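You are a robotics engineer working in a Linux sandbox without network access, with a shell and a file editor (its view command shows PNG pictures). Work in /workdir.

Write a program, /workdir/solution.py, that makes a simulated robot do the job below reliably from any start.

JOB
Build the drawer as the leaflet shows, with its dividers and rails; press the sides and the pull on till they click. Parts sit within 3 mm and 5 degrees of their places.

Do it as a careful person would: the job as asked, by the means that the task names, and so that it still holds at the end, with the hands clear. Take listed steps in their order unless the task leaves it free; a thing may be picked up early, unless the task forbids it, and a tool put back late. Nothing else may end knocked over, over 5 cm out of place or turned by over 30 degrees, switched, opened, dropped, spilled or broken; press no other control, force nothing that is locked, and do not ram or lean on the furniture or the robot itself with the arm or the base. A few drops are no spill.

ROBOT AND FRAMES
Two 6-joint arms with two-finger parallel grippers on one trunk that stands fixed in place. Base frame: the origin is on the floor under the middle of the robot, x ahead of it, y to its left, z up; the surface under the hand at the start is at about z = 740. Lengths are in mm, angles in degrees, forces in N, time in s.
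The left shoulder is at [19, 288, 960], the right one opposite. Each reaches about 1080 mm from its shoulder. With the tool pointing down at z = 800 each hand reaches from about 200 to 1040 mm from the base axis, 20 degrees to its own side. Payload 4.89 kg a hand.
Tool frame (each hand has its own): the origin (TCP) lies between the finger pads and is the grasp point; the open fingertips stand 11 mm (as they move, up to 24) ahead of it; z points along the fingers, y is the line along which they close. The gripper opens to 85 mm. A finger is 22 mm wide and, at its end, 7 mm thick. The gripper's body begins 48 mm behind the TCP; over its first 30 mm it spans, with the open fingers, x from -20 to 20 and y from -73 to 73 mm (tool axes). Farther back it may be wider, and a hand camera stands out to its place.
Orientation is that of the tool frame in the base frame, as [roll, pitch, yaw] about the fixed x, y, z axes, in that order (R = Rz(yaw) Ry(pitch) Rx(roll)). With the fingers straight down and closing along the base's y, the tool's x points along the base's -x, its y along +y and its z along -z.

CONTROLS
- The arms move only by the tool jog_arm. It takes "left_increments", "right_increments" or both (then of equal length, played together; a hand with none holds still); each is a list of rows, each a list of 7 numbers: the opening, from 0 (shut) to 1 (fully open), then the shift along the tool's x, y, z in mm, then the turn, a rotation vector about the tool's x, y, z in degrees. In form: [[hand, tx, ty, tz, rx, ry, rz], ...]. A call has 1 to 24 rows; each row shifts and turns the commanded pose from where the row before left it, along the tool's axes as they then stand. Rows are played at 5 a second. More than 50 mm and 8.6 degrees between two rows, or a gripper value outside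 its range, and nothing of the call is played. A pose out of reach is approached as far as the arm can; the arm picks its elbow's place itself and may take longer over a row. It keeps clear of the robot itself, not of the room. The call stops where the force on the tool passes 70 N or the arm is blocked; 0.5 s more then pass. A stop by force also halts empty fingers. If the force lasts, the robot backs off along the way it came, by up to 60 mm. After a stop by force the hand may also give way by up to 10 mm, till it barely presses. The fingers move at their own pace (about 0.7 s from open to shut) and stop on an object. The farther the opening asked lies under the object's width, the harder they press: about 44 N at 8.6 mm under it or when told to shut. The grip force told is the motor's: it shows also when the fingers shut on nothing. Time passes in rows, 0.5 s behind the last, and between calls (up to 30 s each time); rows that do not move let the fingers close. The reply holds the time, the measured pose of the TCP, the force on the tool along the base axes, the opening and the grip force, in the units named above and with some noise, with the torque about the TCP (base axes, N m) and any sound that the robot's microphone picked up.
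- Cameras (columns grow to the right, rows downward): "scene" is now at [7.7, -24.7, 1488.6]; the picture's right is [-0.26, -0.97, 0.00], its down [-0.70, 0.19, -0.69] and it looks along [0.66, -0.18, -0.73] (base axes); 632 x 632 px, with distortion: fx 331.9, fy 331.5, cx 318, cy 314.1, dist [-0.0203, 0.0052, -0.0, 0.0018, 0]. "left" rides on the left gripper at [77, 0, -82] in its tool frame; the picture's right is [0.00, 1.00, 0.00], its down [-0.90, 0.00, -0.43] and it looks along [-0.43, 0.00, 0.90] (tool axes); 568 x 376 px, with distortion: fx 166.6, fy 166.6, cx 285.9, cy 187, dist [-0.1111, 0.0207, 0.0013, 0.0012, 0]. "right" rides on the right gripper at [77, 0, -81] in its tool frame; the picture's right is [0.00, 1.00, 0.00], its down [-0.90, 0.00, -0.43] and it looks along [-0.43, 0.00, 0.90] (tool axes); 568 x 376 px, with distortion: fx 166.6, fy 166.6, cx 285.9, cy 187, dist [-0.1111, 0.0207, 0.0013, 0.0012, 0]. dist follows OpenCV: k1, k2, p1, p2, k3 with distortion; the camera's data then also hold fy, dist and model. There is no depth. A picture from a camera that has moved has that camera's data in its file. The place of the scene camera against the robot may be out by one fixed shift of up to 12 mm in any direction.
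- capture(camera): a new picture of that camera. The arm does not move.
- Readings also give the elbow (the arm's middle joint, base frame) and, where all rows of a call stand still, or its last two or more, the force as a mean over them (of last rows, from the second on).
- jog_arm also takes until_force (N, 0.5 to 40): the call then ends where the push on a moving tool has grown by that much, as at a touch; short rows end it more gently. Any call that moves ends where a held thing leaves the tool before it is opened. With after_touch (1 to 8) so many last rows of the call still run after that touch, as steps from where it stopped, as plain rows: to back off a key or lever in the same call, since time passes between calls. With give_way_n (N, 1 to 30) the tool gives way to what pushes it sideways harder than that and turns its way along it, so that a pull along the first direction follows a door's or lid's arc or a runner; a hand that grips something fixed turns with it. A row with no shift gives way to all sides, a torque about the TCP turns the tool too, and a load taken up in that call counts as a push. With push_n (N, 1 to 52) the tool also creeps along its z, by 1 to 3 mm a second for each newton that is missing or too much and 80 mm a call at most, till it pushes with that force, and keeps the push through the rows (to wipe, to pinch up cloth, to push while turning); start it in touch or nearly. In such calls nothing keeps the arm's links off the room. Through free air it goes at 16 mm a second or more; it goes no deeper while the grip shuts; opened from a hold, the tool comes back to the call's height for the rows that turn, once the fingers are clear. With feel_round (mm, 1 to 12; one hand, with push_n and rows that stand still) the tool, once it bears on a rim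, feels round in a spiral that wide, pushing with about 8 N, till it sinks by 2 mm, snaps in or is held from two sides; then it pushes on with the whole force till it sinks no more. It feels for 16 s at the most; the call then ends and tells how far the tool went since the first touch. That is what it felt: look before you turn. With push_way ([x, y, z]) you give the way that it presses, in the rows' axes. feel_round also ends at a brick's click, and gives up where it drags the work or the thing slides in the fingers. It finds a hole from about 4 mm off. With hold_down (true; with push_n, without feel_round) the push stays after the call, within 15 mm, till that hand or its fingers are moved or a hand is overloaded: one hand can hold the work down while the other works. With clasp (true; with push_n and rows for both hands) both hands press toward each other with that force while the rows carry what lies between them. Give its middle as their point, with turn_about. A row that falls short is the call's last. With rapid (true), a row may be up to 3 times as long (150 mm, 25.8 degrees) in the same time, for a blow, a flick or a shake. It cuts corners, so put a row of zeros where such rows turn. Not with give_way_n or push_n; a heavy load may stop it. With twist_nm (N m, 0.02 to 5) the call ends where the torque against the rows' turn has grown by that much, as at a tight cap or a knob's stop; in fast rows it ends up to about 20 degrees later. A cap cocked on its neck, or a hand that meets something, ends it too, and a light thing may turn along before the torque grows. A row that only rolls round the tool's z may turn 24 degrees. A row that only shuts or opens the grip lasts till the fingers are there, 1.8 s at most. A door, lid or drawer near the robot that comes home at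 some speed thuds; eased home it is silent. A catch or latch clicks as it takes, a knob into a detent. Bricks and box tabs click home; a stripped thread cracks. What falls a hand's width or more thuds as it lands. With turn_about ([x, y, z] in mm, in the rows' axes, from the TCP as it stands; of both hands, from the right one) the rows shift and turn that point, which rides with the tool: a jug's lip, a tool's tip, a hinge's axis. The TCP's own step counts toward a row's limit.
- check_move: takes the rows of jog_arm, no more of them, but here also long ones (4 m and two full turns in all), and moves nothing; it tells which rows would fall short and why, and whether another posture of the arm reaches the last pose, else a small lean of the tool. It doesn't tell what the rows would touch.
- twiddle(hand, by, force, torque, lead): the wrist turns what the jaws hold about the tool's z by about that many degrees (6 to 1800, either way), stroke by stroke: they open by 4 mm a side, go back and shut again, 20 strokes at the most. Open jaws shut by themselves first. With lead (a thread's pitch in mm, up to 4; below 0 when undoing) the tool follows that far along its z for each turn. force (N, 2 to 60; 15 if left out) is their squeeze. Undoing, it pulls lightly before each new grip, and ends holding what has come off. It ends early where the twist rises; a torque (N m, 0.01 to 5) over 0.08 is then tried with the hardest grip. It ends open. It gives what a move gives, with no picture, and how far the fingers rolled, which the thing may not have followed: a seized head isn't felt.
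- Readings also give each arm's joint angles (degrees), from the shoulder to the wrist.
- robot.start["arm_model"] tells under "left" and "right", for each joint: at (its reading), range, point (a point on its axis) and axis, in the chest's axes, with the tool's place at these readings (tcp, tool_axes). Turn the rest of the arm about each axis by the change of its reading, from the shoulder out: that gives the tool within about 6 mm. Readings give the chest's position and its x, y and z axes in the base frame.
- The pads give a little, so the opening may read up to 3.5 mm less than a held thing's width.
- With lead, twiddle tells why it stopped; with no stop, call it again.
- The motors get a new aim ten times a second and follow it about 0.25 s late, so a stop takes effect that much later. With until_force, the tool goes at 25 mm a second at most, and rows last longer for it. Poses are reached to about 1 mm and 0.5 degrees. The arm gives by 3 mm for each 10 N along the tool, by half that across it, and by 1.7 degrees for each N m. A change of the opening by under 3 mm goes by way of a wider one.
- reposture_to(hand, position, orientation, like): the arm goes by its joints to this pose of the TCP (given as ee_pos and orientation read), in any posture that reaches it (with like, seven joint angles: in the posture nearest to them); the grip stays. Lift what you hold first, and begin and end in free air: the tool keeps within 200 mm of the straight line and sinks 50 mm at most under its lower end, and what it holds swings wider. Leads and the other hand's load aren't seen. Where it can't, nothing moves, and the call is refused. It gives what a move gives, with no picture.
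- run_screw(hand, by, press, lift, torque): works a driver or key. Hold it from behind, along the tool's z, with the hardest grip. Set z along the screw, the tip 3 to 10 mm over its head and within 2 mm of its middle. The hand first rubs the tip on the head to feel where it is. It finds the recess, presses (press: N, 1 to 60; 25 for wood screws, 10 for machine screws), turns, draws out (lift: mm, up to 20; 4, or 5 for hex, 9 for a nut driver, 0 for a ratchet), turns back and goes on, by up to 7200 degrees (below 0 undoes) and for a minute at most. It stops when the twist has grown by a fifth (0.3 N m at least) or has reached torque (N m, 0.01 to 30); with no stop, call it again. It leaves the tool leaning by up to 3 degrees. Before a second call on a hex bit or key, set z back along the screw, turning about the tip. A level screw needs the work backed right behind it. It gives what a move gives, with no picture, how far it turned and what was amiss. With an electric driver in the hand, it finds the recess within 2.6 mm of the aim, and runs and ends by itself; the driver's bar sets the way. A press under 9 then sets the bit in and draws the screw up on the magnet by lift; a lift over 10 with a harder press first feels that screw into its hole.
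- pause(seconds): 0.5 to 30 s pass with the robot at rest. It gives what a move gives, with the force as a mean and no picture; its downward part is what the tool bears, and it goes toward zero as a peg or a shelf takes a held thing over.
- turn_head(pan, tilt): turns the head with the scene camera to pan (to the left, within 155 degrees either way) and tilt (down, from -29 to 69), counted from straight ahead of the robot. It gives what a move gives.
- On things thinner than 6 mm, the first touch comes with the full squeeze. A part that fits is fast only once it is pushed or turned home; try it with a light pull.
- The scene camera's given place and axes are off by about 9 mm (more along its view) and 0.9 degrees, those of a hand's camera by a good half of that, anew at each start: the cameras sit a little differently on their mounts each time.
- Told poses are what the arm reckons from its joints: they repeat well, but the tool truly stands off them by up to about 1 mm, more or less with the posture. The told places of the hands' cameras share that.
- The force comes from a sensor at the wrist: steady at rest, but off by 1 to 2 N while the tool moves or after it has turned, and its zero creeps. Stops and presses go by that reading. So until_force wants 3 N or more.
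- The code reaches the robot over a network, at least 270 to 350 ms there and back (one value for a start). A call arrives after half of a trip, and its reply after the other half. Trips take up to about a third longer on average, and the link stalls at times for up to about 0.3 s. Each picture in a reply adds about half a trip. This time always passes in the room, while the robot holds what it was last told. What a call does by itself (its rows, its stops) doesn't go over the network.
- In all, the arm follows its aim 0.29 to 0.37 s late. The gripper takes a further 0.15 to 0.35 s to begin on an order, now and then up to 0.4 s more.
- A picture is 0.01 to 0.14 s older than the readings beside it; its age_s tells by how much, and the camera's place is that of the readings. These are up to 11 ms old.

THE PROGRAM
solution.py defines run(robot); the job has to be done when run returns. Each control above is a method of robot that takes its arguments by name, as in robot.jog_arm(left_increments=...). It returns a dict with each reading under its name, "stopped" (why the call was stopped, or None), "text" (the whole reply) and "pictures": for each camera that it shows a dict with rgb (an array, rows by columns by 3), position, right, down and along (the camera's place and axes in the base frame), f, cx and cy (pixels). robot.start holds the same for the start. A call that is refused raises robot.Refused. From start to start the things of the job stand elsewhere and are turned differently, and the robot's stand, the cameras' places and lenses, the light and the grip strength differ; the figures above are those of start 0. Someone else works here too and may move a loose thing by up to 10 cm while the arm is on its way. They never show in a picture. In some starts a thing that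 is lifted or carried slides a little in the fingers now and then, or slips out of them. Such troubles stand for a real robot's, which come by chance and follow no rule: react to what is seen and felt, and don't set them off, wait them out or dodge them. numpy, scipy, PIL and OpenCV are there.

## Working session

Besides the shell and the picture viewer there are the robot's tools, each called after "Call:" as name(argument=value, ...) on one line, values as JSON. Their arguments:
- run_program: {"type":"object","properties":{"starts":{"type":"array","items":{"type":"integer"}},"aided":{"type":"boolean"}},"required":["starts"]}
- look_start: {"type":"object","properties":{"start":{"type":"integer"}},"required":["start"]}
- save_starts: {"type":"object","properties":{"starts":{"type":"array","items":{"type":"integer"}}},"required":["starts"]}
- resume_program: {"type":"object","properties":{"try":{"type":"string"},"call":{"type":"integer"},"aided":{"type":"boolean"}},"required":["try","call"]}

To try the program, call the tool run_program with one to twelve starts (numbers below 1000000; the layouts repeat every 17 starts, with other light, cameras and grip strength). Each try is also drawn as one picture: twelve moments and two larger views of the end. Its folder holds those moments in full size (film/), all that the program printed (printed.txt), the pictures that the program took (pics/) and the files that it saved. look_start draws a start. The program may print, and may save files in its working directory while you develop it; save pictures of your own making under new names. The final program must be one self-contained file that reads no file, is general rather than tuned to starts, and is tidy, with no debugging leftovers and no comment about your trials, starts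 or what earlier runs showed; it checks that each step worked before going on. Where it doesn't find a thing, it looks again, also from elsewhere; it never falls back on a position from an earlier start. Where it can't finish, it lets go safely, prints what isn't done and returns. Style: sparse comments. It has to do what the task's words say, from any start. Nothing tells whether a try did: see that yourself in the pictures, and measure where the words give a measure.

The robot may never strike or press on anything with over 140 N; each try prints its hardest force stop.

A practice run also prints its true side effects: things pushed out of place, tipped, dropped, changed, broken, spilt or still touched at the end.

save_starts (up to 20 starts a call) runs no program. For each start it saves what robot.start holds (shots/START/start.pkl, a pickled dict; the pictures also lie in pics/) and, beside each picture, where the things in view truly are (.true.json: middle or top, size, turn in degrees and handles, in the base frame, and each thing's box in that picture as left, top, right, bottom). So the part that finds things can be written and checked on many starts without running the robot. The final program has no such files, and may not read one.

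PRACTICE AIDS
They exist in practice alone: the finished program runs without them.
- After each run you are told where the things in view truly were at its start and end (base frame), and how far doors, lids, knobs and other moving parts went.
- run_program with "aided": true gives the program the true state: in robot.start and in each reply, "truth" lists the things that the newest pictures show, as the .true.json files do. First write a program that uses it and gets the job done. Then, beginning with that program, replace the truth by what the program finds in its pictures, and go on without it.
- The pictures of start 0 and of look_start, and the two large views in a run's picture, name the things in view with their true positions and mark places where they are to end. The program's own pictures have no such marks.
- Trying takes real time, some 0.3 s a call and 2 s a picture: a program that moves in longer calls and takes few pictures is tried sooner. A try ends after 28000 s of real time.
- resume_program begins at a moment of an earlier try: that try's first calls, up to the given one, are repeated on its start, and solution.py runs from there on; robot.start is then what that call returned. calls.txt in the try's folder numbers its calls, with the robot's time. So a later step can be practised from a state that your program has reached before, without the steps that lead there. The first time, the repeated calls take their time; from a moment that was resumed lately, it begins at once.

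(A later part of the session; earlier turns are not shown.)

```bash
cd /workdir; cat dev/src/20_arm* dev/src/30_plan*
```

```text
def backed(by):
    return Pose((0, 0, -by))


def aimed(p, yaw, lean=(0, 0)):
    """A tool pose pointing down, turned by yaw, its tip swung toward lean (degrees along x and y)."""
    return Pose(p, turn((lean[1], -lean[0], 0)) @ turn((0, 0, yaw)) @ DOWN)


def yaw_and_lean(pose):
    z = pose.R[:, 2]
    side = np.hypot(z[0], z[1])
    lean = z[:2] * np.degrees(np.arctan2(side, -z[2])) / max(side, 1e-9)
    return Pose(R=turn((-lean[1], lean[0], 0)) @ pose.R @ DOWN).yaw, lean


class Arm:
    def __init__(self, robot, side, sounds):
        self.robot, self.side = robot, side
        start = robot.start
        model = start["arm_model"][side]
        point = np.array(model["point"]) + start["chest position"]
        hinge = np.array(model["axis"][1])
        in_plane = lambda v: np.linalg.norm(v - hinge * (v @ hinge))
        self.base = point[0]
        self.stretch = in_plane(point[3] - point[1]) + in_plane(point[4] - point[3])
        self.offset = (point[6] - point[0]) @ hinge
        self.wrist = np.hypot(*(point[6] - point[5])[:2])
        self.hand = point[5][2] - model["tcp"][2] - start["chest position"][2]
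        self.opening, self.sounds = 1.0, sounds
        self.bench = self.partner = self.hold = self.reply = self.dropped = None
        self.read(start)
        self.mount = self.pose.inv() * told_pose(start["pictures"][side])
        self.camera = Frame(self.mount, Frame.LOOKING)
        self.aim = self.pose

    def read(self, reply):
        get = lambda name: reply[f"{self.side}_{name}"]
        self.pose = Pose(get("ee_pos"), Rotation.from_euler("xyz", get("orientation"), degrees=True).as_matrix())
        self.force, self.gap = np.array(get("force"), float), get("finger_gap")

    def call(self, name, **arguments):
        try:
            self.reply = getattr(self.robot, name)(**arguments)
        except self.robot.Refused as refusal:
            raise Trouble(f"{name} was refused: {refusal}")
        self.sounds.update(re.findall(r"\b(snap|pop)\b", self.reply["text"]))
        for arm in (self, self.partner):
            if f"{arm.side}_ee_pos" in self.reply:
                arm.read(self.reply)
        self.dropped = "left the tool" in (self.reply.get("stopped") or "")
        for arm in (self, self.partner):
            if arm.hold and (self.dropped or arm.gap < arm.hold.width / 2):
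                self.aim, thing = self.pose, arm.unload()
                thing.lost = True
                raise Trouble(f"the {thing.kind.name} slipped out of the fingers")

    def unload(self):
        thing, self.hold = self.hold.thing, None
        thing.local, thing.parent, thing.freedom = self.pose * thing.local, None, ANYHOW
        return thing

    def posture(self, pose):
        """Reach to spare (mm), bearing of the arm's plane, roll of the last joint and the forearm's end."""
        z = pose.R[:, 2]
        w = pose.p - self.hand * z - self.base
        bearing = np.arctan2(w[1], w[0]) - np.arcsin(np.clip(self.offset / np.hypot(w[0], w[1]), -1, 1))
        hinge = np.array([-np.sin(bearing), np.cos(bearing), 0.0])
        out = unit(np.cross(z, hinge))
        forearm = w - self.offset * hinge - self.wrist * out
        roll = np.degrees(np.arctan2(-out @ pose.R[:, 1], -out @ pose.R[:, 0]))
        return self.stretch - np.linalg.norm(forearm), np.degrees(bearing), roll, self.base + forearm

    def room(self, pose):
        """How far the arm stays from the wall at the table's right end."""
        if self.bench is None:
            return np.inf
        points = np.array([self.posture(pose)[3], pose((0, 0, -self.hand)), pose((0, 0, -70)), pose(self.mount.p)])
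        return (self.bench.pose.inv()(points)[:, 0] - (70, 60, 75, 35)).min() + BENCH.shape.size[0] / 2 + 20

    def shadow(self, pose):
        """Points along the arm as seen from above."""
        joints = np.array([self.base, self.posture(pose)[3], pose((0, 0, -self.hand)), pose.p, pose(self.mount.p)])[:, :2]
        return np.concatenate([np.linspace(a, b, 12) for a, b in zip(joints, joints[1:])])

    def strain(self, pose):
        """Grows as the pose nears the end of the reach, the wrist's stop or the wall; infinite beyond them."""
        spare, _, roll, _ = self.posture(pose)
        room = self.room(pose)
        if spare < 8 or abs(roll) > 172 or room < 0 or np.hypot(*(pose.p - self.base)[:2]) < 280:
            return np.inf
        return 10 / spare + 2 / (173 - abs(roll)) + 10 / (room + 3)

    def drawn_in(self, pose, spare=20.0, room=25.0):
        """The pose shifted as little as it takes to be within reach and off the wall."""
        for _ in range(12):
            short, tight = spare - self.posture(pose)[0], room - self.room(pose)
            if short > 0:
                pose = pose.shifted(unit((self.base - pose.p) * [1, 1, 0]) * (short + 0.5))
            elif tight > 0:
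                pose = pose.shifted(self.bench.pose.R[:, 0] * (tight + 0.5))
        return pose

    def leaned(self, pose, spare=8.0):
        """The pose leaned as little as it takes to be within reach."""
        axis = np.cross(unit((pose.p - self.base) * [1, 1, 0]), UP)
        for _ in range(50):
            if self.posture(pose)[0] >= spare:
                break
            pose = Pose(pose.p, turn(axis) @ pose.R)
        return pose

    def unwound(self, pose):
        yaw, lean = yaw_and_lean(pose)
        _, bearing, roll, _ = self.posture(pose)
        return np.r_[pose.p, bearing + roll + wrap(yaw - bearing - roll), lean @ turn((0, 0, yaw))[:2, :2]]

    def route(self, goals, step):
        """Poses from here through the goals, turning the way the wrist's stops allow."""
        poses, here = [], self.aim
        for goal in goals:
            a, b = self.unwound(here), self.unwound(goal)
            angle = abs(b[3] - a[3]) + np.linalg.norm(b[4:] - a[4:])
            n = int(max(1, np.ceil(np.linalg.norm(b[:3] - a[:3]) / step), np.ceil(angle / 7.5)))
            for k in range(1, n):
                v = a + (b - a) * k / n
                poses.append(self.drawn_in(aimed(v[:3], v[3], turn((0, 0, v[3]))[:2, :2] @ v[4:]), 4.0, -5.0))
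            poses.append(goal)
            here = goal
        return poses

    def play(self, poses, **options):
        """Plays the poses as rows; tells whether the arm got through them unstopped."""
        rows, here = [], self.aim
        for pose in poses:
            n = int(np.ceil(max(np.linalg.norm(pose.p - here.p) / 48, np.linalg.norm(turn_of(here.R.T @ pose.R)) / 8.4, 1)))
            between = [here.toward(pose, k / n) for k in range(1, n)]
            for there in between + [pose]:
                step = here.inv() * there
                rows.append(([float(v) for v in (self.opening, *step.p, *turn_of(step.R))], there))
                here = there
        for i in range(0, len(rows), 24):
            batch = rows[i:i + 24]
            self.call("jog_arm", **{f"{self.side}_increments": [r for r, _ in batch]}, **options)
            if self.reply["stopped"] or "out of reach" in self.reply["text"]:
                self.aim = self.pose
                return False
            self.aim = batch[-1][1]
        return True

    def go(self, *goals, step=40.0):
        for _ in range(3):
            done = self.play(self.route(goals, step) + [goals[-1]])
            self.aim = self.pose
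            if self.dropped:
                continue
            if self.reply["stopped"]:
                raise Trouble(f"the {self.side} arm was stopped: {self.reply['stopped']}")
            if done and np.linalg.norm(self.pose.p - goals[-1].p) < 5:
                return
            goals = goals[-1:]
        raise Trouble(f"the {self.side} arm does not get to {goals[-1].p.round()}")

    def travel(self, goal, height):
        """Up to the height if need be, across, and down to the goal."""
        ends = [self.leaned(pose.raised(height - pose.p[2])) if pose.p[2] < height - 2 else None for pose in (self.aim, goal)]
        self.go(*[pose for pose in ends if pose], goal)

    def feel(self, goal, force, step=4.0):
        """Moves straight to the goal unless the hand meets this force; tells whether it got there."""
        here = self.aim
        n = int(np.ceil(np.linalg.norm(goal.p - here.p) / step)) or 1
        return self.play([here.toward(goal, k / n) for k in range(1, n + 1)], until_force=force)

    def stir(self, top, depth, radius, force):
        """Sinks from the top pose in small circles, so that an edge finds its slot; wider ones twist a little too."""
        angles = np.arange(int(depth / 0.22)) * np.pi / 4
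        poses = [Pose(top.p + (radius * np.cos(a), radius * np.sin(a), -depth * a / angles[-1]),
                      turn((0, 0, 0.8 * (radius - STIRS[0]) * np.sin(0.62 * a))) @ top.R) for a in angles]
        return self.play(poses + [top.raised(-depth - k) for k in (0, 1.2, 2.4)], until_force=force)

    def slide(self, shift, force):
        """Moves level while pressing down with this force."""
        path = [self.aim.shifted(shift * share) for share in np.linspace(0, 1, int(np.linalg.norm(shift) / 8) + 2)]
        self.play(path[:1] * 3 + path, push_n=force, push_way=(-UP @ self.aim.R).tolist(), until_force=force + 12)
        self.aim = self.pose

    def grip(self, gap, rows=5):
        self.opening = float(np.clip(gap / 85.0, 0, 1))
        self.play([self.aim] * rows)

    def close_on(self, hold):
        """Shuts the fingers; opens them again and says so if they find nothing of the part's width."""
        self.grip(0, 7)
        if abs(self.gap - hold.width + 1) > 3.5:
            self.grip(hold.gap)
            return False
        return True

    def load(self, hold, pose):
        self.hold, thing = hold, hold.thing
        thing.local, thing.parent = clamped(thing.kind, self.pose.inv() * pose), Frame.HOLDING

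    def park(self):
        self.travel(aimed((self.base[0] + 310, self.base[1], TABLE + 330), 0), TABLE + 260)

    def look(self):
        self.call("capture", camera=self.side)
        view = View(self.reply["pictures"][self.side], self)
        self.aim = self.pose = view.tool
        return view

    def look_from(self, eye, yaw, lean=(0, 0)):
        for _ in range(3):
            pose = aimed((0, 0, 0), yaw, lean)
            pose = pose.shifted(eye - pose(self.mount.p))
            _, y, z = self.bench.pose.inv()(pose.p)
            over_leaflet = max(-y - 50 - 0.65 * z, 0) * (z < 300)
            pose = self.drawn_in(pose.shifted(self.bench.pose.R[:, 1] * over_leaflet))
            roll = self.posture(pose)[2]
            yaw -= roll - np.clip(roll, -160, 160)
        self.travel(pose, TABLE + 190)
        return self.look()


@functools.cache
def gripper_points(gap):
    """Points filling the hand, its fingers and its camera, in the tool's frame."""
    boxes = [around(83, 17, 0, 17, -114, -80), around(0, 42, 0, 42, -100, -80), around(0, 20, 0, 24, -80, -48)]
    tip = min(57.15 * np.sqrt(1 - (gap / 114.3 - 0.087) ** 2) - 32.1, 24)
    levels = -88, -66, -22, -15, tip - 12, tip
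    widths = 68, max(66, gap / 2 + 31), gap / 2 + 30, gap / 2 + 13, gap / 2 + 13, gap / 2 + 8
    for z, side in itertools.product({*levels, *np.arange(-84, tip, 4)}, (1, -1)):
        half_x = 11 if z > -15 else 19
        boxes.append((-half_x, half_x, side * gap / 2, side * np.interp(z, levels, widths), z, z))
    spots = lambda a, b: np.linspace(a, b, int(np.ceil(abs(b - a) / 8)) + 1)
    grids = [np.meshgrid(*[spots(*ends) for ends in np.reshape(box, (3, 2))]) for box in boxes]
    return np.concatenate([np.stack(grid, -1).reshape(-1, 3) for grid in grids])


def touches(tool, gap, things, margin=3.0):
    points = tool(gripper_points(gap))
    return points[:, 2].min() < TABLE + 1 or any(
        within(thing.pose.inv()(points), thing.shape.boxes, margin).any() for thing in things)


def clamped(kind, pose):
    """A part's pose in the tool's frame as the shut pads leave it: centred and, unless it is squat, flat against them."""
    size, across = kind.shape.size, 1 + np.argmax(np.abs(pose.R[1, 1:]))
    x, y = unit(pose.R[:, 0] * [1, 0, 1]), np.array([0.0, np.sign(pose.R[1, across]), 0.0])
    if size[across] > size[3 - across]:
        y = unit(pose.R[:, across] - x * (x @ pose.R[:, across]))
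    R = np.stack([x, y, np.cross(x, y)] if across == 1 else [x, np.cross(y, x), y], 1)
    return Pose(pose(kind.shape.middle) * [1, 0, 1] - R @ kind.shape.middle, R)


@dataclass(eq=False)
class Hold:
    """grip: the tool in the part's frame. place: where the part goes, in the drawer or, to be handed over, in the room."""
    arm: Arm
    thing: Thing
    grip: Pose
    place: Pose
    gap: float
    origin: Pose = None

    @property
    def width(self):
        return self.thing.shape.size[1 + np.argmax(np.abs(self.grip.R[1:, 1]))]


def fits_round(kind, grip, width):
    shut = clamped(kind, grip.inv()).inv()(gripper_points(width + 3))
    return not (within(shut, kind.shape.boxes[:1]).any() or within(shut, kind.shape.boxes[1:], 3).any())


@functools.cache
def grips(kind, mount, slack, face=0, pitches=range(-32, 33, 8)):
    """Ways to take a part from this face as (cost, the tool in the part's frame, opening), the handiest first."""
    top, width, height = kind.shape.face(face)
    flat = kind.flat or face
    rolls = [roll for roll in (0, 8, -8, 16, -16) if roll == 0 or flat and width * abs(roll) < 40 * height]
    result = []
    for way, offset, pitch, roll, (depth, play, tight) in itertools.product(
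            (0, 180), np.arange(-slack, slack + 1, 10), pitches, rolls,
            ((20, 20, 0.0), (14, 16, 1.0), (9, 13, 2.5))):
        gap = min(width + play, 85)
        grip = Pose((offset, 0, -depth), turn((roll, 0, 0)) @ turn((0, pitch, 0)) @ turn((0, 0, way)) @ DOWN) * backed(12)
        if flat:
            lowest = min(grip(gripper_points(opening))[:, 2].min() for opening in (width, gap))
            grip = grip.raised(min(height / 4, 3) - height - lowest)
        x, _, z = grip.inv()((kind.mark * (1 if way else -1), 0, 0)) - mount.p
        blind = np.degrees(np.arctan2(x, z)) > 20
        cost = 2.0 * abs(offset) / (slack + 1) + 0.12 * abs(pitch) + 0.4 * abs(roll) + 3 * blind + tight
        result.append((cost, top * grip, gap))
    return [way for way in sorted(result, key=lambda way: way[0]) if width < 78 and fits_round(kind, way[1], width)]


def direct(step, things, arms, drawer, others):
    """The handiest hold by which one arm can both take an upright thing and set it in its place."""
    kind, best = step.kind, (np.inf, [])
    things = [thing for thing in things if uppermost(thing) == 0]
    for cost, grip, gap in grips(kind, arms[0].mount, kind.slack):
        if cost >= best[0]:
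            break
        held = clamped(kind, grip.inv()).inv()
        for arm, thing, place in itertools.product(arms, things, step.places):
            take, put = thing.pose * grip, drawer.pose * place * held
            total = cost + sum(arm.strain(pose) for pose in (take, take.raised(50), put, put.raised(step.entries[0] + 30)))
            if total < best[0] and take.R[2, 2] < -STEEP:
                total += 0.003 * abs(arm.unwound(take)[3] - arm.unwound(put)[3])
                if total < best[0] and not any(touches(tool, gap, without(others, thing)) for tool in (take, put)):
                    best = total, [Hold(arm, thing, grip, place, gap)]
    return best[1]


def meeting(holds, spot):
    """The part's pose at which both hands can hold it, each leaning in from its own side, or None."""
    left, right = sorted(holds, key=lambda hold: hold.arm.side)
    for one, two in (holds, holds[::-1]):
        if within((one.grip.inv() * two.grip)(gripper_points(two.gap)), HAND.shape.boxes, 5).any():
            return None
    y = unit(left.grip((0, 0, -200)) - right.grip((0, 0, -200)))
    x = unit(np.cross(left.grip.R[:, 2] + right.grip.R[:, 2], y) + 1e-9)
    between = Pose((left.grip.p + right.grip.p) / 2, np.stack([x, y, np.cross(x, y)], 1))
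    for yaw in (0, 20, -20):
        pose = Pose.flat(*spot, np.degrees(np.arctan2(spot[1], spot[0])) + yaw) * between.inv()
        tools = [(hold.arm, pose * hold.grip * backed(by)) for hold in holds for by in (0, 110)]
        if all(arm.strain(tool) < 1 and tool.R[2, 2] < -0.5 for arm, tool in tools):
            return pose
    return None


def usable(arm, thing, pose, others, rise, *choice):
    """The grips by which the arm can hold a thing at this pose and lift it, as (cost, grip, opening)."""
    for cost, grip, gap in grips(thing.kind, arm.mount, *choice):
        tool = pose * grip
        if tool.R[2, 2] < -STEEP:
            cost += arm.strain(tool) + arm.strain(tool.raised(rise))
            if cost < 14 and not touches(tool, gap, without(others, thing)):
                yield cost, grip, gap


def takes(arm, thing, pose, others, pitches=range(-48, 49, 16)):
    return usable(arm, thing, pose, others, 50, thing.kind.slack or 40, uppermost(thing), pitches)


def relay(step, things, arms, drawer, others, spot):
    """The handiest two holds by which one arm takes a thing and the other, handed it, sets it in its place."""
    pairs = []
    for arm, thing in itertools.product(arms, things):
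        firsts = [(cost, Hold(arm, thing, grip, None, gap)) for cost, grip, gap in takes(arm, thing, thing.pose, others)]
        seconds = [(cost, Hold(arm.partner, thing, grip, place, gap)) for place in step.places if firsts
                   for cost, grip, gap in usable(arm.partner, thing, drawer.pose * place, others, step.entries[0] + 30,
                                                 step.kind.slack, 0, range(-32, 33, 16))]
        if seconds:
            apart = lambda spot: cdist(*([spot(hold.grip) for _, hold in ways] for ways in (firsts, seconds)))
            fair = (apart(lambda grip: grip.p) > 40) & (apart(lambda grip: grip((0, 0, -200))) > 190)
            pairs += [(firsts[i][0] + 2 * seconds[j][0], firsts[i][1], seconds[j][1])
                      for i, j in np.argwhere(fair & (apart(lambda grip: grip.R[:, 2]) < 1.65))]
    for _, *holds in sorted(pairs, key=lambda pair: pair[0])[:5000]:
        holds[0].place = meeting(holds, spot)
        if holds[0].place:
            return holds
    return []


def open_ways(thing, arms, others, bench):
    """Level shifts that take a hemmed-in thing to where a hand gets round it. One on edge only goes lengthwise."""
    _, width, height = thing.shape.face(uppermost(thing))
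    clash = lambda pose: sum(within((other.pose.inv() * pose)(thing.shape.points), other.shape.boxes, -1).sum() for other in others)
    for bearing in range(0, 360, 30 if 2 * width > height else 180):
        way, free = turn((0, 0, thing.pose.yaw + bearing))[:, 0], []
        for distance in range(10, 200, 10):
            pose = thing.pose.shifted(way * distance)
            if clash(pose) > clash(thing.pose) + 2 or not within(bench.pose.inv()([pose.p]), ON_TABLE):
                break
            if len(free) < 3 and any(any(takes(arm, thing, pose, others, (0,))) for arm in arms):
                free.append(way * distance)
        yield from free[-1:]


def dragging(thing, shifts, arms, others):
    """The handiest way to drag a thing by one of these shifts with shut fingers on its top, as (arm, tool, shift)."""
    top, best = thing.pose * thing.shape.face(uppermost(thing))[0], (np.inf, None)
    leans = [(0, 0)] + [lean * turn((0, 0, top.yaw + bearing))[:2, 0] for lean in (8, 16, 30) for bearing in range(0, 360, 90)]
    spots = np.array(list(itertools.product((0, 0.25, -0.25), (0, 5, -5), (0,))))
    for (cost, shift), arm, spot, yaw, lean in itertools.product(shifts, arms, spots, range(0, 360, 90), leans):
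        tool = aimed(top(spot * (thing.shape.size[0], 1, 1)), top.yaw + yaw, lean) * backed(24)
        cost += np.abs(spot) @ (8, 0.1, 0) + 0.1 * np.linalg.norm(lean)
        if cost < best[0]:
            path = [tool.shifted(shift * share + 3 * UP) for share in np.linspace(0, 1, 6)]
            cost += arm.strain(path[0]) + arm.strain(path[-1]) + arm.strain(tool.raised(50))
            if cost < best[0] and not any(touches(pose, 0, others, 5) for pose in path):
                best = cost, (arm, tool, shift)
    return best[1]


def lookout(arm, worker, tool, part, others):
    """Where the idle hand best stands to see the face of a part that the worker's tool holds at this pose."""
    target, busy, best = part((0, 0, -30)), worker.shadow(tool), (np.inf, None)
    for bearing, way, (far, high, lean) in itertools.product(
            range(0, 360, 10), (90, -90), ((270, 190, 15), (320, 220, 15), (380, 230, 22))):
        out = turn((0, 0, bearing))[:, 0]
        pose = aimed((0, 0, 0), bearing + way, -lean * out[:2])
        pose = pose.shifted(target + far * out + high * UP - pose(arm.mount.p))
        apart = np.linalg.norm(arm.shadow(pose)[:, None] - busy, axis=2).min()
        cost = arm.strain(pose) + far / 100 + 4 * (out @ part.R[:, 0]) ** 4 + 60 / max(apart - 170, 1e-3)
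        if cost < best[0] and not touches(pose, 85, others, 30):
            best = cost, pose
    if not best[1]:
        raise Trouble(f"the {arm.side} hand finds no place to look on from")
    return best[1]
```

```bash
cd /workdir; head -c 29000 dev/src/40_job*
```

```text
class Job:
    def __init__(self, robot):
        self.robot, self.sounds = robot, set()
        self.arms = left, right = [Arm(robot, side, self.sounds) for side in ("left", "right")]
        left.partner, right.partner = right, left
        self.active = right
        self.bench = self.drawer = self.grey = self.post = None
        self.loose, self.built, self.racked, self.guesses = [], [], [], {}
        self.todo = list(LEAFLET)
        self.dice = np.random.default_rng(0)

    @property
    def assembly(self):
        return [self.drawer, *self.built]

    @property
    def standing(self):
        return self.assembly + [thing for thing in self.loose if thing.parent is None]

    @property
    def meeting_spot(self):
        """The point above the table's front half that is nearest to both shoulders."""
        spots = self.bench.pose(row(range(-450, 451, 10), 170, 300))
        return spots[cdist(spots, [arm.base for arm in self.arms]).max(1).argmin()]

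    def height(self, hanging=25):
        """Where the hand travels so that what hangs below it clears everything."""
        return max(thing.pose(thing.shape.points)[:, 2].max() for thing in self.standing) + hanging + 25

    def use(self, arm):
        if self.active is not arm:
            self.active.park()
        self.active = arm

    def missing(self, thing, complaint="is not where it was seen"):
        thing.lost = True
        return Trouble(f"the {thing.kind.name} {complaint}")

    # Finding things

    def find_bottom(self, views, area, half, cell):
        for pose in outlines(views[:1], area, half, BOTTOM.tops[0], BOTTOM.shape.size, 6, cell):
            ways = [pose * Pose.flat(0, 0, 0, yaw) for yaw in (0, 90, 180, 270)]
            scores = [greenness(views, way) for way in ways]
            if max(scores) > 0.08:
                return Thing(BOTTOM, ways[np.argmax(scores)])
        return None

    def overview(self):
        """Finds the table and the drawer's bottom with the head's camera."""
        for arm in self.arms:
            arm.park()
        pan, tilt = self.robot.start["head pan, tilt"]
        for aside in (0, 20, -20):
            self.robot.turn_head(pan=pan + aside, tilt=tilt)
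            view = View(self.robot.capture(camera="scene")["pictures"]["scene"])
            ahead = view.pose.p + view.pose.R[:, 2] * (TABLE - view.pose.p[2]) / view.pose.R[2, 2]
            pose = outlines([view], Pose(ahead), (800, 800), TABLE, BENCH.shape.size, 1, 14.0)[0]
            self.bench = Thing(BENCH, pose if pose.R[:, 1] @ pose.p < 0 else pose * HALF_TURN)
            fit([view], [self.bench], {self.bench: LEVEL}, reaches=(6, 4, 3))
            self.drawer = self.find_bottom([view], self.bench.pose, (500, 340), 5.0)
            if self.drawer:
                for arm in self.arms:
                    arm.bench = self.bench
                return
        raise Trouble("the drawer's bottom is nowhere to be seen")

    def calibrate(self, arm):
        """Finds how the hand's camera truly sits, from views of the bottom at several turns of the wrist."""
        middle, arm.camera.local = self.drawer.pose.p, arm.mount
        bearing = arm.posture(aimed(middle, 0))[1]
        axes = turn((0, 0, bearing))
        views = [arm.look_from(middle + axes @ offset, bearing + roll, axes[:2, 0] * lean) for offset, roll, lean in (
            ((-30, 0, 340), 0, 0), ((0, 60, 255), -100, 0), ((30, -70, 370), -140, 0), ((-130, 0, 295), 0, 22),
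            ((0, -60, 265), 100, 0), ((-40, 70, 370), 140, 0))]
        bottom = self.find_bottom(views, self.drawer.pose, (230, 230), 3.0)
        if not bottom:
            raise self.missing(self.drawer)
        fit(views, [bottom], {bottom: LEVEL, arm.camera: (4, 4, 6, 0.5, 0.5, 0.5)},
            reaches=(14, 11, 9, 9, 6, 6, 4, 3, 2, 1.5, 1))
        if min(support([view], bottom) for view in views) < 0.45:
            raise Trouble("the views of the bottom disagree")
        spots = bottom.pose([(x, y, 0) for x in (-80, 0, 80) for y in (-70, -10, 70)])
        self.drawer.local = bottom.local
        self.grey = np.median(np.concatenate([view.colours(spots) for view in views]), 0) + 4
        return views

    def look_over(self, arm, scatter=0):
        """Views of this arm's half of the table."""
        self.use(arm)
        arm.opening = 1.0
        eyes = np.array([(130, -60, 350), (260, 230, 370), (440, 130, 380), (330, 0, 330)]) * (np.sign(arm.base[1]), 1, 1)
        return [arm.look_from(self.bench.pose(eye + self.dice.uniform(-scatter, scatter, 3)), self.bench.pose.yaw - 90)
                for eye in eyes]

    def list_parts(self, views):
        for kind in PARTS:
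            count = sum(step.kind is kind for step in self.todo) - len(self.candidates(kind))
            if count > 0:
                self.loose += find(kind, count, views, self.bench.pose, TABLE_HALF, self.standing, self.grey)

    def survey(self):
        """Calibrates both hands' cameras, and finds the table's edges and the loose parts with them."""
        views, rough = [], self.drawer.pose.p
        for arm in self.arms:
            self.use(arm)
            views += self.calibrate(arm) + self.look_over(arm)
        self.loose, before, fits = [], self.bench.local, []
        self.list_parts(views)
        self.racked = [Thing(thing.kind, thing.local) for thing in self.loose if not thing.kind.flat]
        for self.bench.local in (before, before.shifted(self.drawer.pose.p - rough)):
            fit(views, [self.bench], {self.bench: LEVEL}, self.standing, reaches=(8, 5, 3, 2))
            fits.append((support(views, self.bench, self.standing), self.bench.local))
        self.bench.local = max(fits, key=lambda pair: pair[0])[1]

    def review(self, views, things):
        """Fits these loose things anew, and forgets those that the views do not bear out."""
        for thing in things:
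            others = without(self.standing, thing)
            refit(thing, views, others)
            if support(views, thing, others) < 0.25:
                self.loose.remove(thing)

    def search_table(self, kind):
        views = [view for arm in self.arms for view in self.look_over(arm, 50)]
        self.review(views, list(self.loose))
        self.list_parts(views)
        if not self.candidates(kind):
            self.loose += filter(None, [seek(kind, views, self.bench.pose, TABLE_HALF, self.standing, self.grey,
                                             self.guesses.get(kind, ()))])

    def candidates(self, kind):
        return [thing for thing in self.loose if thing.kind is kind]

    def look_round(self, thing):
        """Views from all round where the thing was last seen, with that spot of the table."""
        spot = Pose((*thing.pose.p[:2], TABLE), self.bench.pose.R)
        arm = min(self.arms, key=lambda arm: np.linalg.norm(arm.base - spot.p))
        self.use(arm)
        arm.opening = 1.0
        eyes = (-150, -60, 300), (-130, 150, 310), (0, 40, 350), (130, 150, 310), (150, -60, 300)
        return [arm.look_from(spot(eye + self.dice.uniform(-25, 25, 3)), self.bench.pose.yaw - 90) for eye in eyes], spot

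    def search(self, thing, step):
        views, spot = self.look_round(thing)
        self.loose.remove(thing)
        self.review(views, [other for other in self.loose if np.linalg.norm(other.pose.p - spot.p) < 220])
        guesses = self.guesses[thing.kind] = thing.pose, self.drawer.pose * step.place
        self.loose += filter(None, [seek(thing.kind, views, spot, (330, 330), self.standing, self.grey, guesses)])

    def relocate(self):
        """Finds the drawer again by the outlines of its first parts."""
        drawer, (views, spot) = self.drawer, self.look_round(self.drawer)
        before, poses, fits = drawer.pose, [drawer.pose], []
        for part in self.assembly[:3]:
            for pose in outlines(views, spot, (320, 320), part.pose.p[2], part.shape.size, 4):
                poses += [pose * Pose.flat(0, 0, 0, yaw) * part.pose.inv() * before for yaw in (0, 90, 180, 270)]
        for pose in poses:
            if abs(wrap(pose.yaw - before.yaw)) < 50 and np.linalg.norm(pose.p - before.p) < 200:
                drawer.local = pose
                fit(views, self.assembly, {drawer: LEVEL}, reaches=(8, 5, 3, 2, 1.5))
                fits.append((overall(views, self.assembly), drawer.local))
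        score, pose = max(fits, key=lambda pair: pair[0])
        drawer.local, drawer.lost = (pose, False) if score > 0.35 else (before, True)
        if drawer.lost:
            raise self.missing(drawer, "is nowhere to be seen")

    # Taking and setting down

    def confirm(self, thing, views, fresh, least, *shifts):
        others, before = without(self.standing, thing), thing.pose
        refit(thing, views, others, *shifts)
        if np.linalg.norm(thing.pose.p - before.p) > 18 or max(support([view], thing, others) for view in fresh) < least:
            thing.local = before
            raise self.missing(thing)

    def take(self, hold):
        arm, thing = hold.arm, hold.thing
        self.use(arm)
        arm.opening = 1.0
        yaw = yaw_and_lean(thing.pose * hold.grip)[0]
        eyes = [thing.pose.p + turn((0, 0, yaw)) @ (-40, aside, 250) for aside in (-110, 110)]
        views = [arm.look_from(eye, yaw) for eye in sorted(eyes, key=lambda eye: np.linalg.norm(eye - arm.aim.p))]
        self.confirm(thing, views, views, 0.38)
        arm.opening = hold.gap / 85
        arm.travel(thing.pose * hold.grip * backed(50), self.height())
        views.append(arm.look())
        self.confirm(thing, views, views[-1:], 0.22, (0,))
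        if not (arm.feel(thing.pose * hold.grip, 10) and arm.close_on(hold)):
            raise self.missing(thing, "did not get between the fingers")
        hold.origin = thing.pose
        arm.load(hold, thing.pose)
        arm.go(arm.aim.raised(48), step=12)

    def locate(self, thing, own, side, others):
        """Fits the held part's pose in the fingers to the views of both hands."""
        before, fits = thing.local, []
        freedom = (3, 1, 3, 2 if thing.kind is PULL else 0.1, 2, 1) if abs(before.R[1, 1]) > 0.7 else (3, 3, 1, 3, 1, 2)

        def settle(starts, doubt=0.0):
            for thing.local in starts:
                fit([own, side], [thing], {thing: freedom}, others, (4, 2.5, 1.5, 1))
                fits.append(([support([view], thing, others) - doubt for view in (own, side)], thing.local))
            return max(fits, key=lambda pair: sum(pair[0]))

        for slides, pitches in ((range(-4, 13, 4), range(-6, 7, 2)), (range(-8, 21, 4), range(-40, 41, 2))):
            tries = []
            for slide, pitch in itertools.product(slides, pitches):
                thing.local = Pose((0, 0, 12 + slide), turn((0, pitch, 0))) * backed(12) * before
                tries.append((support([side], thing, others, 2.5) - 0.001 * (abs(slide) + 2 * abs(pitch)), thing.local))
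            best = settle([before] + [local for _, local in sorted(tries, key=lambda pair: -pair[0])[:3]])[1]
            scores, thing.local = settle([best * Pose(shift) for shift in (*row((-6, -3, 3, 6)), (0, -1.5, 0), (0, 1.5, 0))], 0.035)
            if scores[1] > 0.42:
                break
        if sum(scores) < 0.5:
            thing.local = before
            raise Trouble(f"the {thing.kind.name} cannot be made out in the fingers")

    def hand_over(self, giving, taking):
        giver, taker, thing = giving.arm, taking.arm, giving.thing
        target = lambda: giver.pose * thing.local * taking.grip
        giver.travel(giving.place * thing.local.inv(), self.height(thing.shape.size[2] + 15))
        taker.opening = taking.gap / 85
        for distance in (110, 55):
            taker.go(target() * backed(distance))
            own, side = giver.look(), taker.look()
            side.holder, side.screens = own.hand, [Thing(HAND, Pose(), own.hand)]
            self.locate(thing, own, side, [])
        if not (taker.feel(target(), 10) and taker.close_on(taking)):
            taker.go(taker.aim * backed(110))
            raise Trouble(f"the {taker.side} hand does not get hold of the {thing.kind.name}")
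        taker.load(taking, giver.unload().pose)
        giver.grip(giving.gap)
        giver.go(giver.aim * backed(110), step=20)
        self.use(taker)

    def drag_clear(self, thing):
        """Drags a thing that no hand gets round into the open, if it can."""
        others, thing.lost = without(self.standing, thing), True
        in_rack = lambda shift: overlap(Thing(thing.kind, thing.pose.shifted(shift)), self.racked, -20)
        shifts = [(np.linalg.norm(shift) / 30 + 3 * in_rack(shift), shift)
                  for shift in open_ways(thing, self.arms, others, self.bench)]
        way = dragging(thing, sorted(shifts, key=lambda pair: pair[0]), self.arms, others)
        if way:
            arm, tool, shift = way
            self.use(arm)
            arm.opening = 0.0
            arm.travel(tool.raised(20), self.height())
            if not arm.feel(tool.raised(-15), 4, 2):
                arm.slide(shift, 8)
                thing.local = thing.local.shifted((arm.pose.p - tool.p) * (1, 1, 0))
            arm.go(arm.leaned(arm.aim.raised(60)))

    def release(self, hold):
        arm = hold.arm
        arm.play([arm.pose.raised(0.1)])
        arm.unload()
        arm.grip(hold.gap)
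        arm.go(arm.aim.raised(50), step=17)

    def free_spot(self, hold):
        """Where on the table the held part can stand, well off everything else."""
        def cost(pose):
            tool, part = pose * hold.grip, Thing(hold.thing.kind, pose)
            strain = hold.arm.strain(tool) + hold.arm.strain(tool.raised(150))
            crowd = sum(overlap(part, self.standing + self.racked, -gap) for gap in (10, 40, 70)) if strain < np.inf else 0
            return strain + 5 * crowd
        return min((self.bench.pose * Pose.flat(x, y, hold.thing.shape.size[2], yaw) for x in range(-460, 461, 40)
                    for y in range(-40, 201, 40) for yaw in (0, 90, 180, 270)), key=cost)

    def put_back(self, hold):
        arm, seat = hold.arm, (hold.origin or self.free_spot(hold)) * hold.grip
        arm.travel(seat.raised(45), self.height(hold.thing.shape.size[2] + 15))
        if arm.feel(seat.raised(21), 10) and not hold.thing.kind.flat:
            arm.stir(seat.raised(21), 9, 1.5, 12)
        arm.feel(seat.raised(-8), 8, 2)
        self.release(hold)
        hold.thing.lost = True

    def let_go(self):
        """Sets down whatever a hand holds and draws both hands back."""
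        arm = self.active = next((arm for arm in self.arms if arm.hold), self.active)
        arm.partner.park()
        if arm.hold:
            self.put_back(arm.hold)
        arm.go(arm.leaned(arm.aim.raised(max(TABLE + 200 - arm.aim.p[2], 5))))

    # Setting a part in

    def watch(self, hold, views):
        """Looks with both hands, and fits the drawer and the other hand's place to what they see."""
        own, side = hold.arm.look(), hold.arm.partner.look()
        side.hand, side.holder, side.screens = self.post, own.hand, [Thing(HAND, Pose(), own.hand)]
        views.append(own)
        free = {self.drawer: LEVEL, self.post: (3, 3, 3, 0.3, 0.3, 0.3), **{view.hand: SWAY for view in views}}
        priors = {self.post: side.tool, **{view.hand: view.tool for view in views}}
        fit([*views, side], self.assembly, free, [hold.thing], reaches=(5, 3, 2, 1.5, 1), priors=priors)
        if overall([own, side], self.assembly, [hold.thing]) < 0.35:
            raise self.missing(self.drawer)
        return own, side

    def line_up(self, hold, views):
        """Looks, and gives the pose of the tool at which the held part sits in its place."""
        own, side = self.watch(hold, views)
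        self.locate(hold.thing, own, side, self.assembly)
        return own.tool * own.hand.local.inv() * self.drawer.pose * hold.place * hold.thing.local.inv()

    def above(self, hold, seat):
        """How far the higher end of the held part stands above its place."""
        ends = hold.thing.local(row((-0.5, 0.5)) * hold.thing.shape.size)
        return (hold.arm.pose(ends) - seat(ends))[:, 2].max()

    def bring(self, step, hold):
        """Carries the part to just above its place, with the other hand looking on."""
        arm, thing, entry = hold.arm, hold.thing, step.entries[0]
        seat = self.drawer.pose * hold.place * thing.local.inv()
        height = self.height(thing.shape.size[2] + 15)
        outward = hold.place.p * [1, 1, 0] @ self.drawer.pose.R.T
        aside = seat.R[:, 1] * -np.sign(seat.R[:, 1] @ outward + 1e-6) * 50
        arm.travel(arm.leaned(seat.shifted(aside + UP * max(height - seat.p[2], entry + 50))), height)
        views = [arm.look()]
        fit(views, self.assembly, {self.drawer: LEVEL}, [thing], reaches=(5, 3, 2, 1.5))
        if overall(views, self.assembly, [thing]) < 0.3:
            raise self.missing(self.drawer)
        seat = self.drawer.pose * hold.place * thing.local.inv()
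        arm.travel(seat.raised(entry + 30), arm.aim.p[2])
        post = lookout(arm.partner, arm, seat, (self.drawer.pose * hold.place).raised(entry), self.standing)
        arm.partner.travel(post, TABLE + 260)
        self.post = Frame(arm.partner.pose)
        arm.go(self.line_up(hold, views).raised(entry + 8))
        return self.line_up(hold, views)

    def insert(self, step, hold, seat):
        """Lowers the part past every edge that may catch it, and down to its place."""
        arm, tries = hold.arm, collections.Counter()
        while not (tries[0] and self.above(hold, seat) < 4 and ("snap" in self.sounds or not step.clicks)):
            entry = next((entry for entry in step.entries if self.above(hold, seat) > entry - 3), 0)
            if tries[entry] == (len(STIRS) if entry else 3):
                if self.above(hold, seat) > 5:
                    raise Trouble(f"the {hold.thing.kind.name} does not go in")
                return
            if entry and tries[entry]:
                arm.go(arm.aim.raised(18), step=9)
                arm.go(seat.raised(entry + 8), step=9)
                seat = self.line_up(hold, [])
            if entry and arm.feel(seat.raised(entry + 2.5), 12):
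                arm.stir(seat.raised(entry + 2.5), 8, STIRS[tries[entry]], 14)
            if not entry:
                arm.feel(seat.raised(4), 12)
                arm.feel(seat.raised(-8), 10 + 5 * tries[0], 1.5)
            tries[entry] += 1
            seat = self.line_up(hold, [])

    def sits(self, hold):
        """Tells whether the part, let go of, is seen in its place."""
        thing = hold.thing
        thing.local, thing.parent = hold.place, self.drawer
        try:
            views = self.watch(hold, [])
            fit(views, [thing], {thing: (1, 1, 3, 0.5, 1, 0.5)}, self.assembly, (4, 2.5, 1.5, 1))
            clear = min(support([view], thing, self.assembly) for view in views) > 0.42
            return clear and misfit(thing.shape, thing.local, hold.place) < 4.5
        finally:
            thing.local, thing.parent = thing.pose, None

    def press(self, thing):
        """Presses on the part's top with shut fingers; tells whether it has clicked."""
        tip = thing.pose((0, 11 if thing.kind is PULL else 0, 0))
        ways = [(arm, arm.leaned(aimed(tip + 44 * UP, thing.pose.yaw + yaw), 20)) for arm in self.arms for yaw in range(0, 360, 90)]
        ways = [(arm, Pose(tip, tool.R) * backed(24)) for arm, tool in ways]
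        arm, tool = min(ways, key=lambda way: way[0].strain(way[1]) + 20 * (1 + way[1].R[2, 2]) + (way[0] is not self.active)
                        + 5 * touches(way[1], 0, without(self.standing, thing)))
        self.use(arm)
        arm.opening = 0.0
        arm.travel(tool.raised(20), self.height())
        self.sounds.discard("snap")
        for force in (20, 35):
            if "snap" not in self.sounds:
                arm.feel(arm.aim.raised(-40), force, 2.0)
        arm.go(arm.leaned(arm.aim.raised(50)))
        return "snap" in self.sounds

    def secure(self):
        """Presses the clicked parts on again if one was heard to come off."""
        if "pop" in self.sounds:
            for thing in self.built:
                if any(step.clicks and step.kind is thing.kind for step in LEAFLET):
                    self.press(thing)
            self.sounds.discard("pop")

    def fasten(self, step, thing, place):
        """Counts a part that is in its place as built, once it has clicked if it should."""
        if step.clicks and "snap" not in self.sounds and not self.press(thing):
            if thing.kind is PULL:
                thing.local = thing.local * HALF_TURN
            raise Trouble(f"the {thing.kind.name} does not click")
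        thing.local, thing.parent = place, self.drawer
        self.loose.remove(thing)
        self.built.append(thing)

    def set_in(self, step, hold):
        self.insert(step, hold, self.bring(step, hold))
        self.release(hold)
        sits = self.sits(hold)
        hold.arm.partner.park()
        if not (sits or step.clicks):
            self.drawer.lost = True
            raise self.missing(hold.thing, "is not seen to sit in its place")
        self.fasten(step, hold.thing, hold.place)

    # The job

    def take_stock(self, step):
        """After a mishap, finds again what was lost; tells whether the step turns out to be done."""
        self.let_go()
        if self.drawer.lost:
            self.relocate()
        for thing in [thing for thing in self.loose if thing.lost]:
            self.search(thing, step)
            for found, place in itertools.product(self.candidates(step.kind), step.places):
                if misfit(found.shape, found.pose, self.drawer.pose * place) < 4.5:
                    self.fasten(step, found, place)
                    return True
        if not self.candidates(step.kind):
            self.search_table(step.kind)
        return False

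    def build(self, step):
        for attempt in range(10):
            try:
                if attempt and self.take_stock(step):
                    return
                self.secure()
                scene = step, self.candidates(step.kind), self.arms, self.drawer, self.standing
                holds = direct(*scene) or relay(*scene, self.meeting_spot)
                if not holds:
                    for thing in self.candidates(step.kind)[:1]:
                        self.drag_clear(thing)
                    raise Trouble(f"no {step.kind.name} is seen where a hand can take it")
                self.sounds.discard("snap")
                self.take(holds[0])
                if len(holds) > 1:
                    self.hand_over(*holds)
                return self.set_in(step, holds[-1])
            except Trouble as trouble:
                print(trouble)
        raise Trouble(f"the {step.kind.name} does not get into its place")

    def prepare(self):
        for _ in range(4):
            try:
                self.overview()
                return self.survey()
            except Trouble as trouble:
                print(trouble)
        raise Trouble("the table cannot be made out")

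    def work(self):
        self.prepare()
        while self.todo:
            self.build(self.todo[0])
            self.todo.pop(0)
        self.secure()

    def finish(self):
        for _ in range(3):
            try:
                self.let_go()
                return self.active.park()
            except Trouble as trouble:
                print(trouble)


def run(robot):
    job = Job(robot)
    try:
        job.work()
    except Exception as trouble:
        print(trouble)
    job.finish()
    print("Not done: " + ", ".join(step.kind.name for step in job.todo) if job.todo else "The drawer is built.")
```

```bash
cd /workdir; tail -c +29001 dev/src/40_job*; cat dev/src/90_dev*; cat dev/trace.py; cat dev/resume.py; cat dev/chaos.py
```

```text
# ---- development logging ----
import pickle, time, traceback, os
np.set_printoptions(suppress=True, precision=2, linewidth=200)
LOG = open('log.txt', 'w'); SHOTS = []; STATE = {'tag': '', 'job': None, 'calls': 0}
def note(*a): print(*a, file=LOG, flush=True)
def six(P): return np.r_[P.p, turn_of(P.R)]
def xyw(P): return np.r_[P.p, P.yaw].round(1)
class Spy:
    def __init__(s, r): s.r = r; s.start = r.start; s.Refused = r.Refused
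    def __getattr__(s, name):
        def call(**k):
            if name == 'jog_arm' and STATE.get('hook'): k = STATE['hook'](k)
            t0 = time.time(); r = getattr(s.r, name)(**k); STATE['calls'] += 1; STATE[name] = STATE.get(name, 0) + time.time() - t0
            if name == 'capture' and 'keys' not in STATE: STATE['keys'] = 1; note('capture keys', list(r))
            if name == 'capture' and 'heard' in r['text']: note('   capture', r['text'][-200:].replace('\n', ' / '))
            if name == 'capture': STATE['pic'] = dict(r['pictures'][k['camera']], side=k['camera'], truth=r.get('truth'), call=STATE['calls'])
            elif name == 'jog_arm':
                h = 'left' if 'left_increments' in k else 'right'; rows = k[h + '_increments']
                extra = [l for l in r['text'].split('\n') if not l.startswith(('left_', 'right_', 'chest', 'head pan', 'time_s'))]
                opts = {a: b for a, b in k.items() if not a.endswith('increments')}
                if r['stopped'] or any(w in r['text'] for w in ('heard', 'out of reach', 'slid', 'slip')):
                    note('   jog', STATE['calls'], h[0], len(rows), opts, np.array(r[h + '_ee_pos']), 'F', np.array(r[h + '_force']), 'T', np.array(r[h + '_wrist_torque']), 'gap', r[h + '_finger_gap'], ' / '.join(extra)[:260])
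            return r
        return call
_vi = View.__init__
def _view(s, picture, arm=None):
    _vi(s, picture, arm); j = STATE['job']; s.n = len(SHOTS)
    SHOTS.append(dict(STATE['pic'], gap=s.gap, tag=STATE['tag'], mount=arm and (arm.mount.p, arm.mount.R), camera=arm and (arm.camera.local.p, arm.camera.local.R),
                      things=[(t.kind.name, 'hand' if t.parent is Frame.HOLDING else 'drawer' if t.parent else None, t.local.p, t.local.R) for t in ([j.drawer] if j.drawer else []) + j.built + j.loose]))
View.__init__ = _view
def traced(cls, name, after):
    f = getattr(cls, name)
    def g(*a, **k):
        t0 = time.time(); old = STATE['tag']; STATE['tag'] = name
        try: r = f(*a, **k)
        except Trouble as e: note(name, 'TROUBLE', e); raise
        except Exception: note(traceback.format_exc()); raise
        finally: STATE['tag'] = old
        after(r, time.time() - t0, *a, **k); return r
    setattr(cls, name, g)
def pr(P): return P.p, P.R
_build = Job.build; STATES = {}
def build(j, step, *a):
    row = lambda t: (t.kind.name, *pr(t.local))
    STATES[STATE['calls']] = dict(start=START[0], todo=len(j.todo), bench=pr(j.bench.local), grey=j.grey, drawer=pr(j.drawer.local), built=[row(t) for t in j.built], loose=[row(t) for t in j.loose], active=j.active and j.active.side,
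        arms=[dict(mount=pr(a.mount), camera=pr(a.camera.local), aim=pr(a.aim), opening=a.opening, gap=a.gap) for a in j.arms], scene=getattr(j, 'scene', None) and pr(j.scene.local))
    note('STEP', step.kind.name, 'call', STATE['calls']); pickle.dump(STATES, open('states.pkl', 'wb'))
    return _build(j, step, *a)
Job.build = build; START = []
def restore(j, S):
    kinds = {k.name: k for k in PARTS}; th = lambda r: Thing(kinds[r[0]], Pose(*r[1:]))
    j.todo = LEAFLET[-S['todo']:]; j.bench = Thing(BENCH, Pose(*S['bench'])); j.grey = S['grey']; j.drawer = Thing(BOTTOM, Pose(*S['drawer']))
    j.built = [th(r) for r in S['built']]; j.loose = [th(r) for r in S['loose']]
    if S.get('scene'): j.scene.local = Pose(*S['scene'])
    for t in j.built: t.parent = j.drawer
    j.racked = [th(r) for r in S['first'] if not kinds[r[0]].flat]
    for a, d in zip(j.arms, S['arms']):
        a.mount = Pose(*d['mount']); a.camera.local = Pose(*d['camera']); a.aim = a.pose = Pose(*d['aim']); a.opening = d['opening']; a.gap = d['gap']; a.bench = j.bench
        if a.side + '_ee_pos' in S['now']: a.read(S['now']); a.aim = a.pose; a.opening = min(a.gap / 85, 1.0)
        if a.side == S['active']: j.active = a
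#INCLUDE
_run = run
def run(robot):
    _ji = Job.__init__; spy = Spy(robot); S = None
    if robot.start['time_s'] > 1:
        cfg = {}; exec(open('/workdir/dev/resume.py').read(), cfg)
        AS = pickle.load(open('/workdir/runs/%s/states.pkl' % cfg['RUN'], 'rb')); S = dict(AS[cfg['CALL']], first=AS[min(AS)]['loose'], now=robot.start); spy.start = S['start']; STATE['calls'] = cfg['CALL']
        def prepare(j):
            if 'LOST' in cfg:
                name, p = cfg['LOST']; t = min((x for x in j.loose if x.kind.name == name), key=lambda x: np.linalg.norm(x.pose.p - cfg.get('NEAR', p)))
                t.local = Pose(p, t.local.R); t.lost = True; j.take_stock(j.todo[0])
        Job.prepare = prepare
        if 'STEPS' in cfg:
            _bb = Job.build; left = [cfg['STEPS']]
            def bb(j, s):
                if not left[0]: raise Trouble('enough')
                left[0] -= 1; return _bb(j, s)
            Job.build = bb
        exec(cfg.get('PATCH', ''), globals())
    START.append(spy.start)
    def ji(s, r):
        STATE['job'] = s; _ji(s, r)
        if S: restore(s, S); globals().get('AFTER', lambda j: None)(s)
    Job.__init__ = ji; t0 = time.time()
    try: _run(spy)
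    except BaseException: note(traceback.format_exc()); print('CRASH', traceback.format_exc()[-600:])
    note('END', STATE['calls'], 'calls', len(SHOTS), 'shots', round(time.time() - t0), 's', 'jog %.0f capture %.0f' % (STATE.get('jog_arm', 0), STATE.get('capture', 0))); pickle.dump(SHOTS, open('shots.pkl', 'wb'))
traced(Job,'overview',lambda r,t,j: note('overview bench',xyw(j.bench.pose),'bottom',xyw(j.drawer.pose),'%.0fs'%t))
traced(Job,'calibrate',lambda r,t,j,a: note('calib',a.side,six(a.mount.inv()*a.camera.local),xyw(j.drawer.pose),np.array([support([v],j.drawer) for v in r]),'%.0fs'%t))
for _n in ('survey','search_table'): traced(Job,_n,lambda r,t,j,*a,**k: note('survey',xyw(j.bench.pose),'; '.join('%s %s'%(x.kind.name,xyw(x.pose).round().astype(int)) for x in j.loose),'%.0fs'%t))
traced(Job,'confirm',lambda r,t,j,x,V,*a: note('  there','#%d'%V[-1].n,xyw(x.pose),np.array([support([v],x,[o for o in j.standing if o is not x]) for v in V]),'like %.2f'%likeness(V,x,[o for o in j.standing if o is not x],j.grey)))
traced(Job,'take',lambda r,t,j,h: note('take',h.thing.kind.name,r,h.arm.side,'grip',h.grip.p,yaw_and_lean(h.grip),'gap',h.gap,h.arm.gap,'held',six(Pose(R=DOWN)*h.thing.local),'F',h.arm.force,'call',STATE['calls'],'%.0fs'%t))
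traced(Job,'set_in',lambda r,t,j,s,h: note('set',s.kind.name,r,'call',STATE['calls'],'%.0fs'%t))

def true_off(t,v):
    nm={'left side':'left drawer side','right side':'right drawer side','back':'drawer back','front':'drawer front','rail':'gallery rail','pull':'edge pull'}.get(t.kind.name,t.kind.name)
    P=t.seen(v); c=P((0,{'left side':-3,'right side':3,'front':8}.get(t.kind.name,0),-t.shape.size[2]/2))
    for x in (SHOTS[-1]['truth'] or [])+(SHOTS[-2]['truth'] or []):
        if x['name']==nm and np.linalg.norm(x['centre']-c)<30: return 'true dz %.1f h %d/%.1f'%(x['centre'][2]-c[2],x['foot_top_z'][1]-x['foot_top_z'][0]-t.shape.size[2],abs(P.R[2,0])*t.shape.size[0])
    return ''
traced(Job,'watch',lambda r,t,j,*a: STATE.update(seen=r))
def _lu(r,t,j,h,V):
    o,s=STATE['seen']; x=h.thing; d=(j.drawer.pose*h.place).inv()*x.seen(o)
    sup=lambda v: (lambda a:a.sum()/(len(a)+10))(np.concatenate([agreement([v],b,[x,*j.assembly]) for b in j.assembly]))
    note('  line #%d'%o.n,'D',xyw(j.drawer.pose)[[0,1,3]],'s %.2f %.2f %.2f %.2f'%(sup(o),sup(s),support([o],x,j.assembly),support([s],x,j.assembly)),'held',six(Pose(R=DOWN)*x.local)[:3].round(1),'%.1f'%np.degrees(np.arcsin(x.local.R[2,0])),'off',six(d).round(1),true_off(x,o))
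traced(Job,'line_up',_lu)
traced(Job,'insert',lambda r,t,j,s,h,seat: note('  insert above seat %.1f'%(h.arm.pose.p[2]-seat.p[2]),'F',h.arm.force,j.sounds,'call',STATE['calls']))
traced(Job,'press',lambda r,t,j,x: note('  press',x.kind.name,j.active.side,r,j.sounds))
traced(Job,'sits',lambda r,t,j,h: note('  sits',r,six((j.drawer.pose*h.place).inv()*h.thing.pose).round(1),'s %.2f %.2f'%tuple(support([v],h.thing,j.assembly) for v in STATE['seen'])))
def _true(x): return [(y['centre'],y['yaw'],y['tilt'],y['foot_top_z']) for s in SHOTS[-3:-2] for y in s['truth'] or [] if x.kind.name.split()[0] in y['name'] and x.kind.name.split()[-1] in y['name']]
traced(Job,'search',lambda r,t,j,x,s: note('search','#%d'%len(SHOTS),[(six(y.pose).round(),y.pose(y.shape.middle).round(1),y.freedom) for y in j.candidates(x.kind)],'TRUE',_true(x),'%.0fs'%t))
traced(Job,'put_back',lambda r,t,j,h: note('put back',h.origin and six(h.origin.inv()*h.thing.pose).round(1),xyw(h.thing.pose)))
traced(Job,'relocate',lambda r,t,j: note('relocate','#%d'%len(SHOTS),xyw(j.drawer.pose),'%.0fs'%t))
traced(Job,'hand_over',lambda r,t,j,a,b: note('hand over',a.arm.side,'to',b.arm.side,b.grip.p,yaw_and_lean(b.grip),'held',six(Pose(R=DOWN)*b.thing.local),'F',b.arm.force,'call',STATE['calls'],'%.0fs'%t))
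def _loc(r,t,j,x,o,s,others):
    if not others: note('  locate #%d'%o.n,six(x.local).round(1),'s %.2f %.2f'%(support([o],x),support([s],x)),'F',j.arms[0].force,j.arms[1].force)
traced(Job,'locate',_loc)
for _n in ('work','build','take_stock','let_go','prepare'): traced(Job,_n,lambda *a: None)
traced(Job,'drag_clear',lambda r,t,j,x: note('drag',xyw(x.pose),'%.0fs'%t))
traced(Arm,'slide',lambda r,t,a,s,f: note('  slide',a.side,s,a.pose.p,yaw_and_lean(a.pose),'F',a.force,a.reply['text'].split('\n')[-2:]))
RUN='021_start109'; CALL=178; LOST=('cross divider',(714,-120,850)); STEPS=1
CH={'rng':None,'mode':None}
_b2=Job.build
def _chaos_build(j,step):
    if CH['rng'] is None: CH['rng']=np.random.default_rng(int(abs(START[0]['left_ee_pos'][0]*1000+START[0]['right_ee_pos'][1]*10)))
    r=CH['rng']; m=r.choice(['drop','back','shift','none'],p=PROB)
    if m=='drop' and step.kind in (BACK,FRONT): m='back'
    CH['mode']=m; note('CHAOS',m)
    if m=='shift':
        a=r.uniform(0,6.28); j.drawer.local=j.drawer.local.shifted((70*np.cos(a),70*np.sin(a),0))*Pose.flat(0,0,0,r.uniform(-15,15))
    return _b2(j,step)
Job.build=_chaos_build
_ld=Arm.load
def _load(a,hold,pose):
    _ld(a,hold,pose)
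    if CH['mode']=='drop':
        CH['mode']=None; st={'n':int(CH['rng'].integers(3,13))}; note('CHAOS row',st['n'])
        def hook(k):
            key=a.side+'_increments'
            if key not in k: return k
            rows=[list(r) for r in k[key]]
            for r in rows:
                st['n']-=1
                if -3<st['n']<=0: r[0]=min((hold.width+14)/85,1.0)
            if st['n']<=-3: STATE['hook']=None
            return dict(k,**{key:rows})
        STATE['hook']=hook
Arm.load=_load
_in=Job.insert
def _insert(j,step,hold,seat):
    if CH['mode']=='back': CH['mode']=None; raise Trouble('CHAOS put back')
    return _in(j,step,hold,seat)
Job.insert=_insert
```

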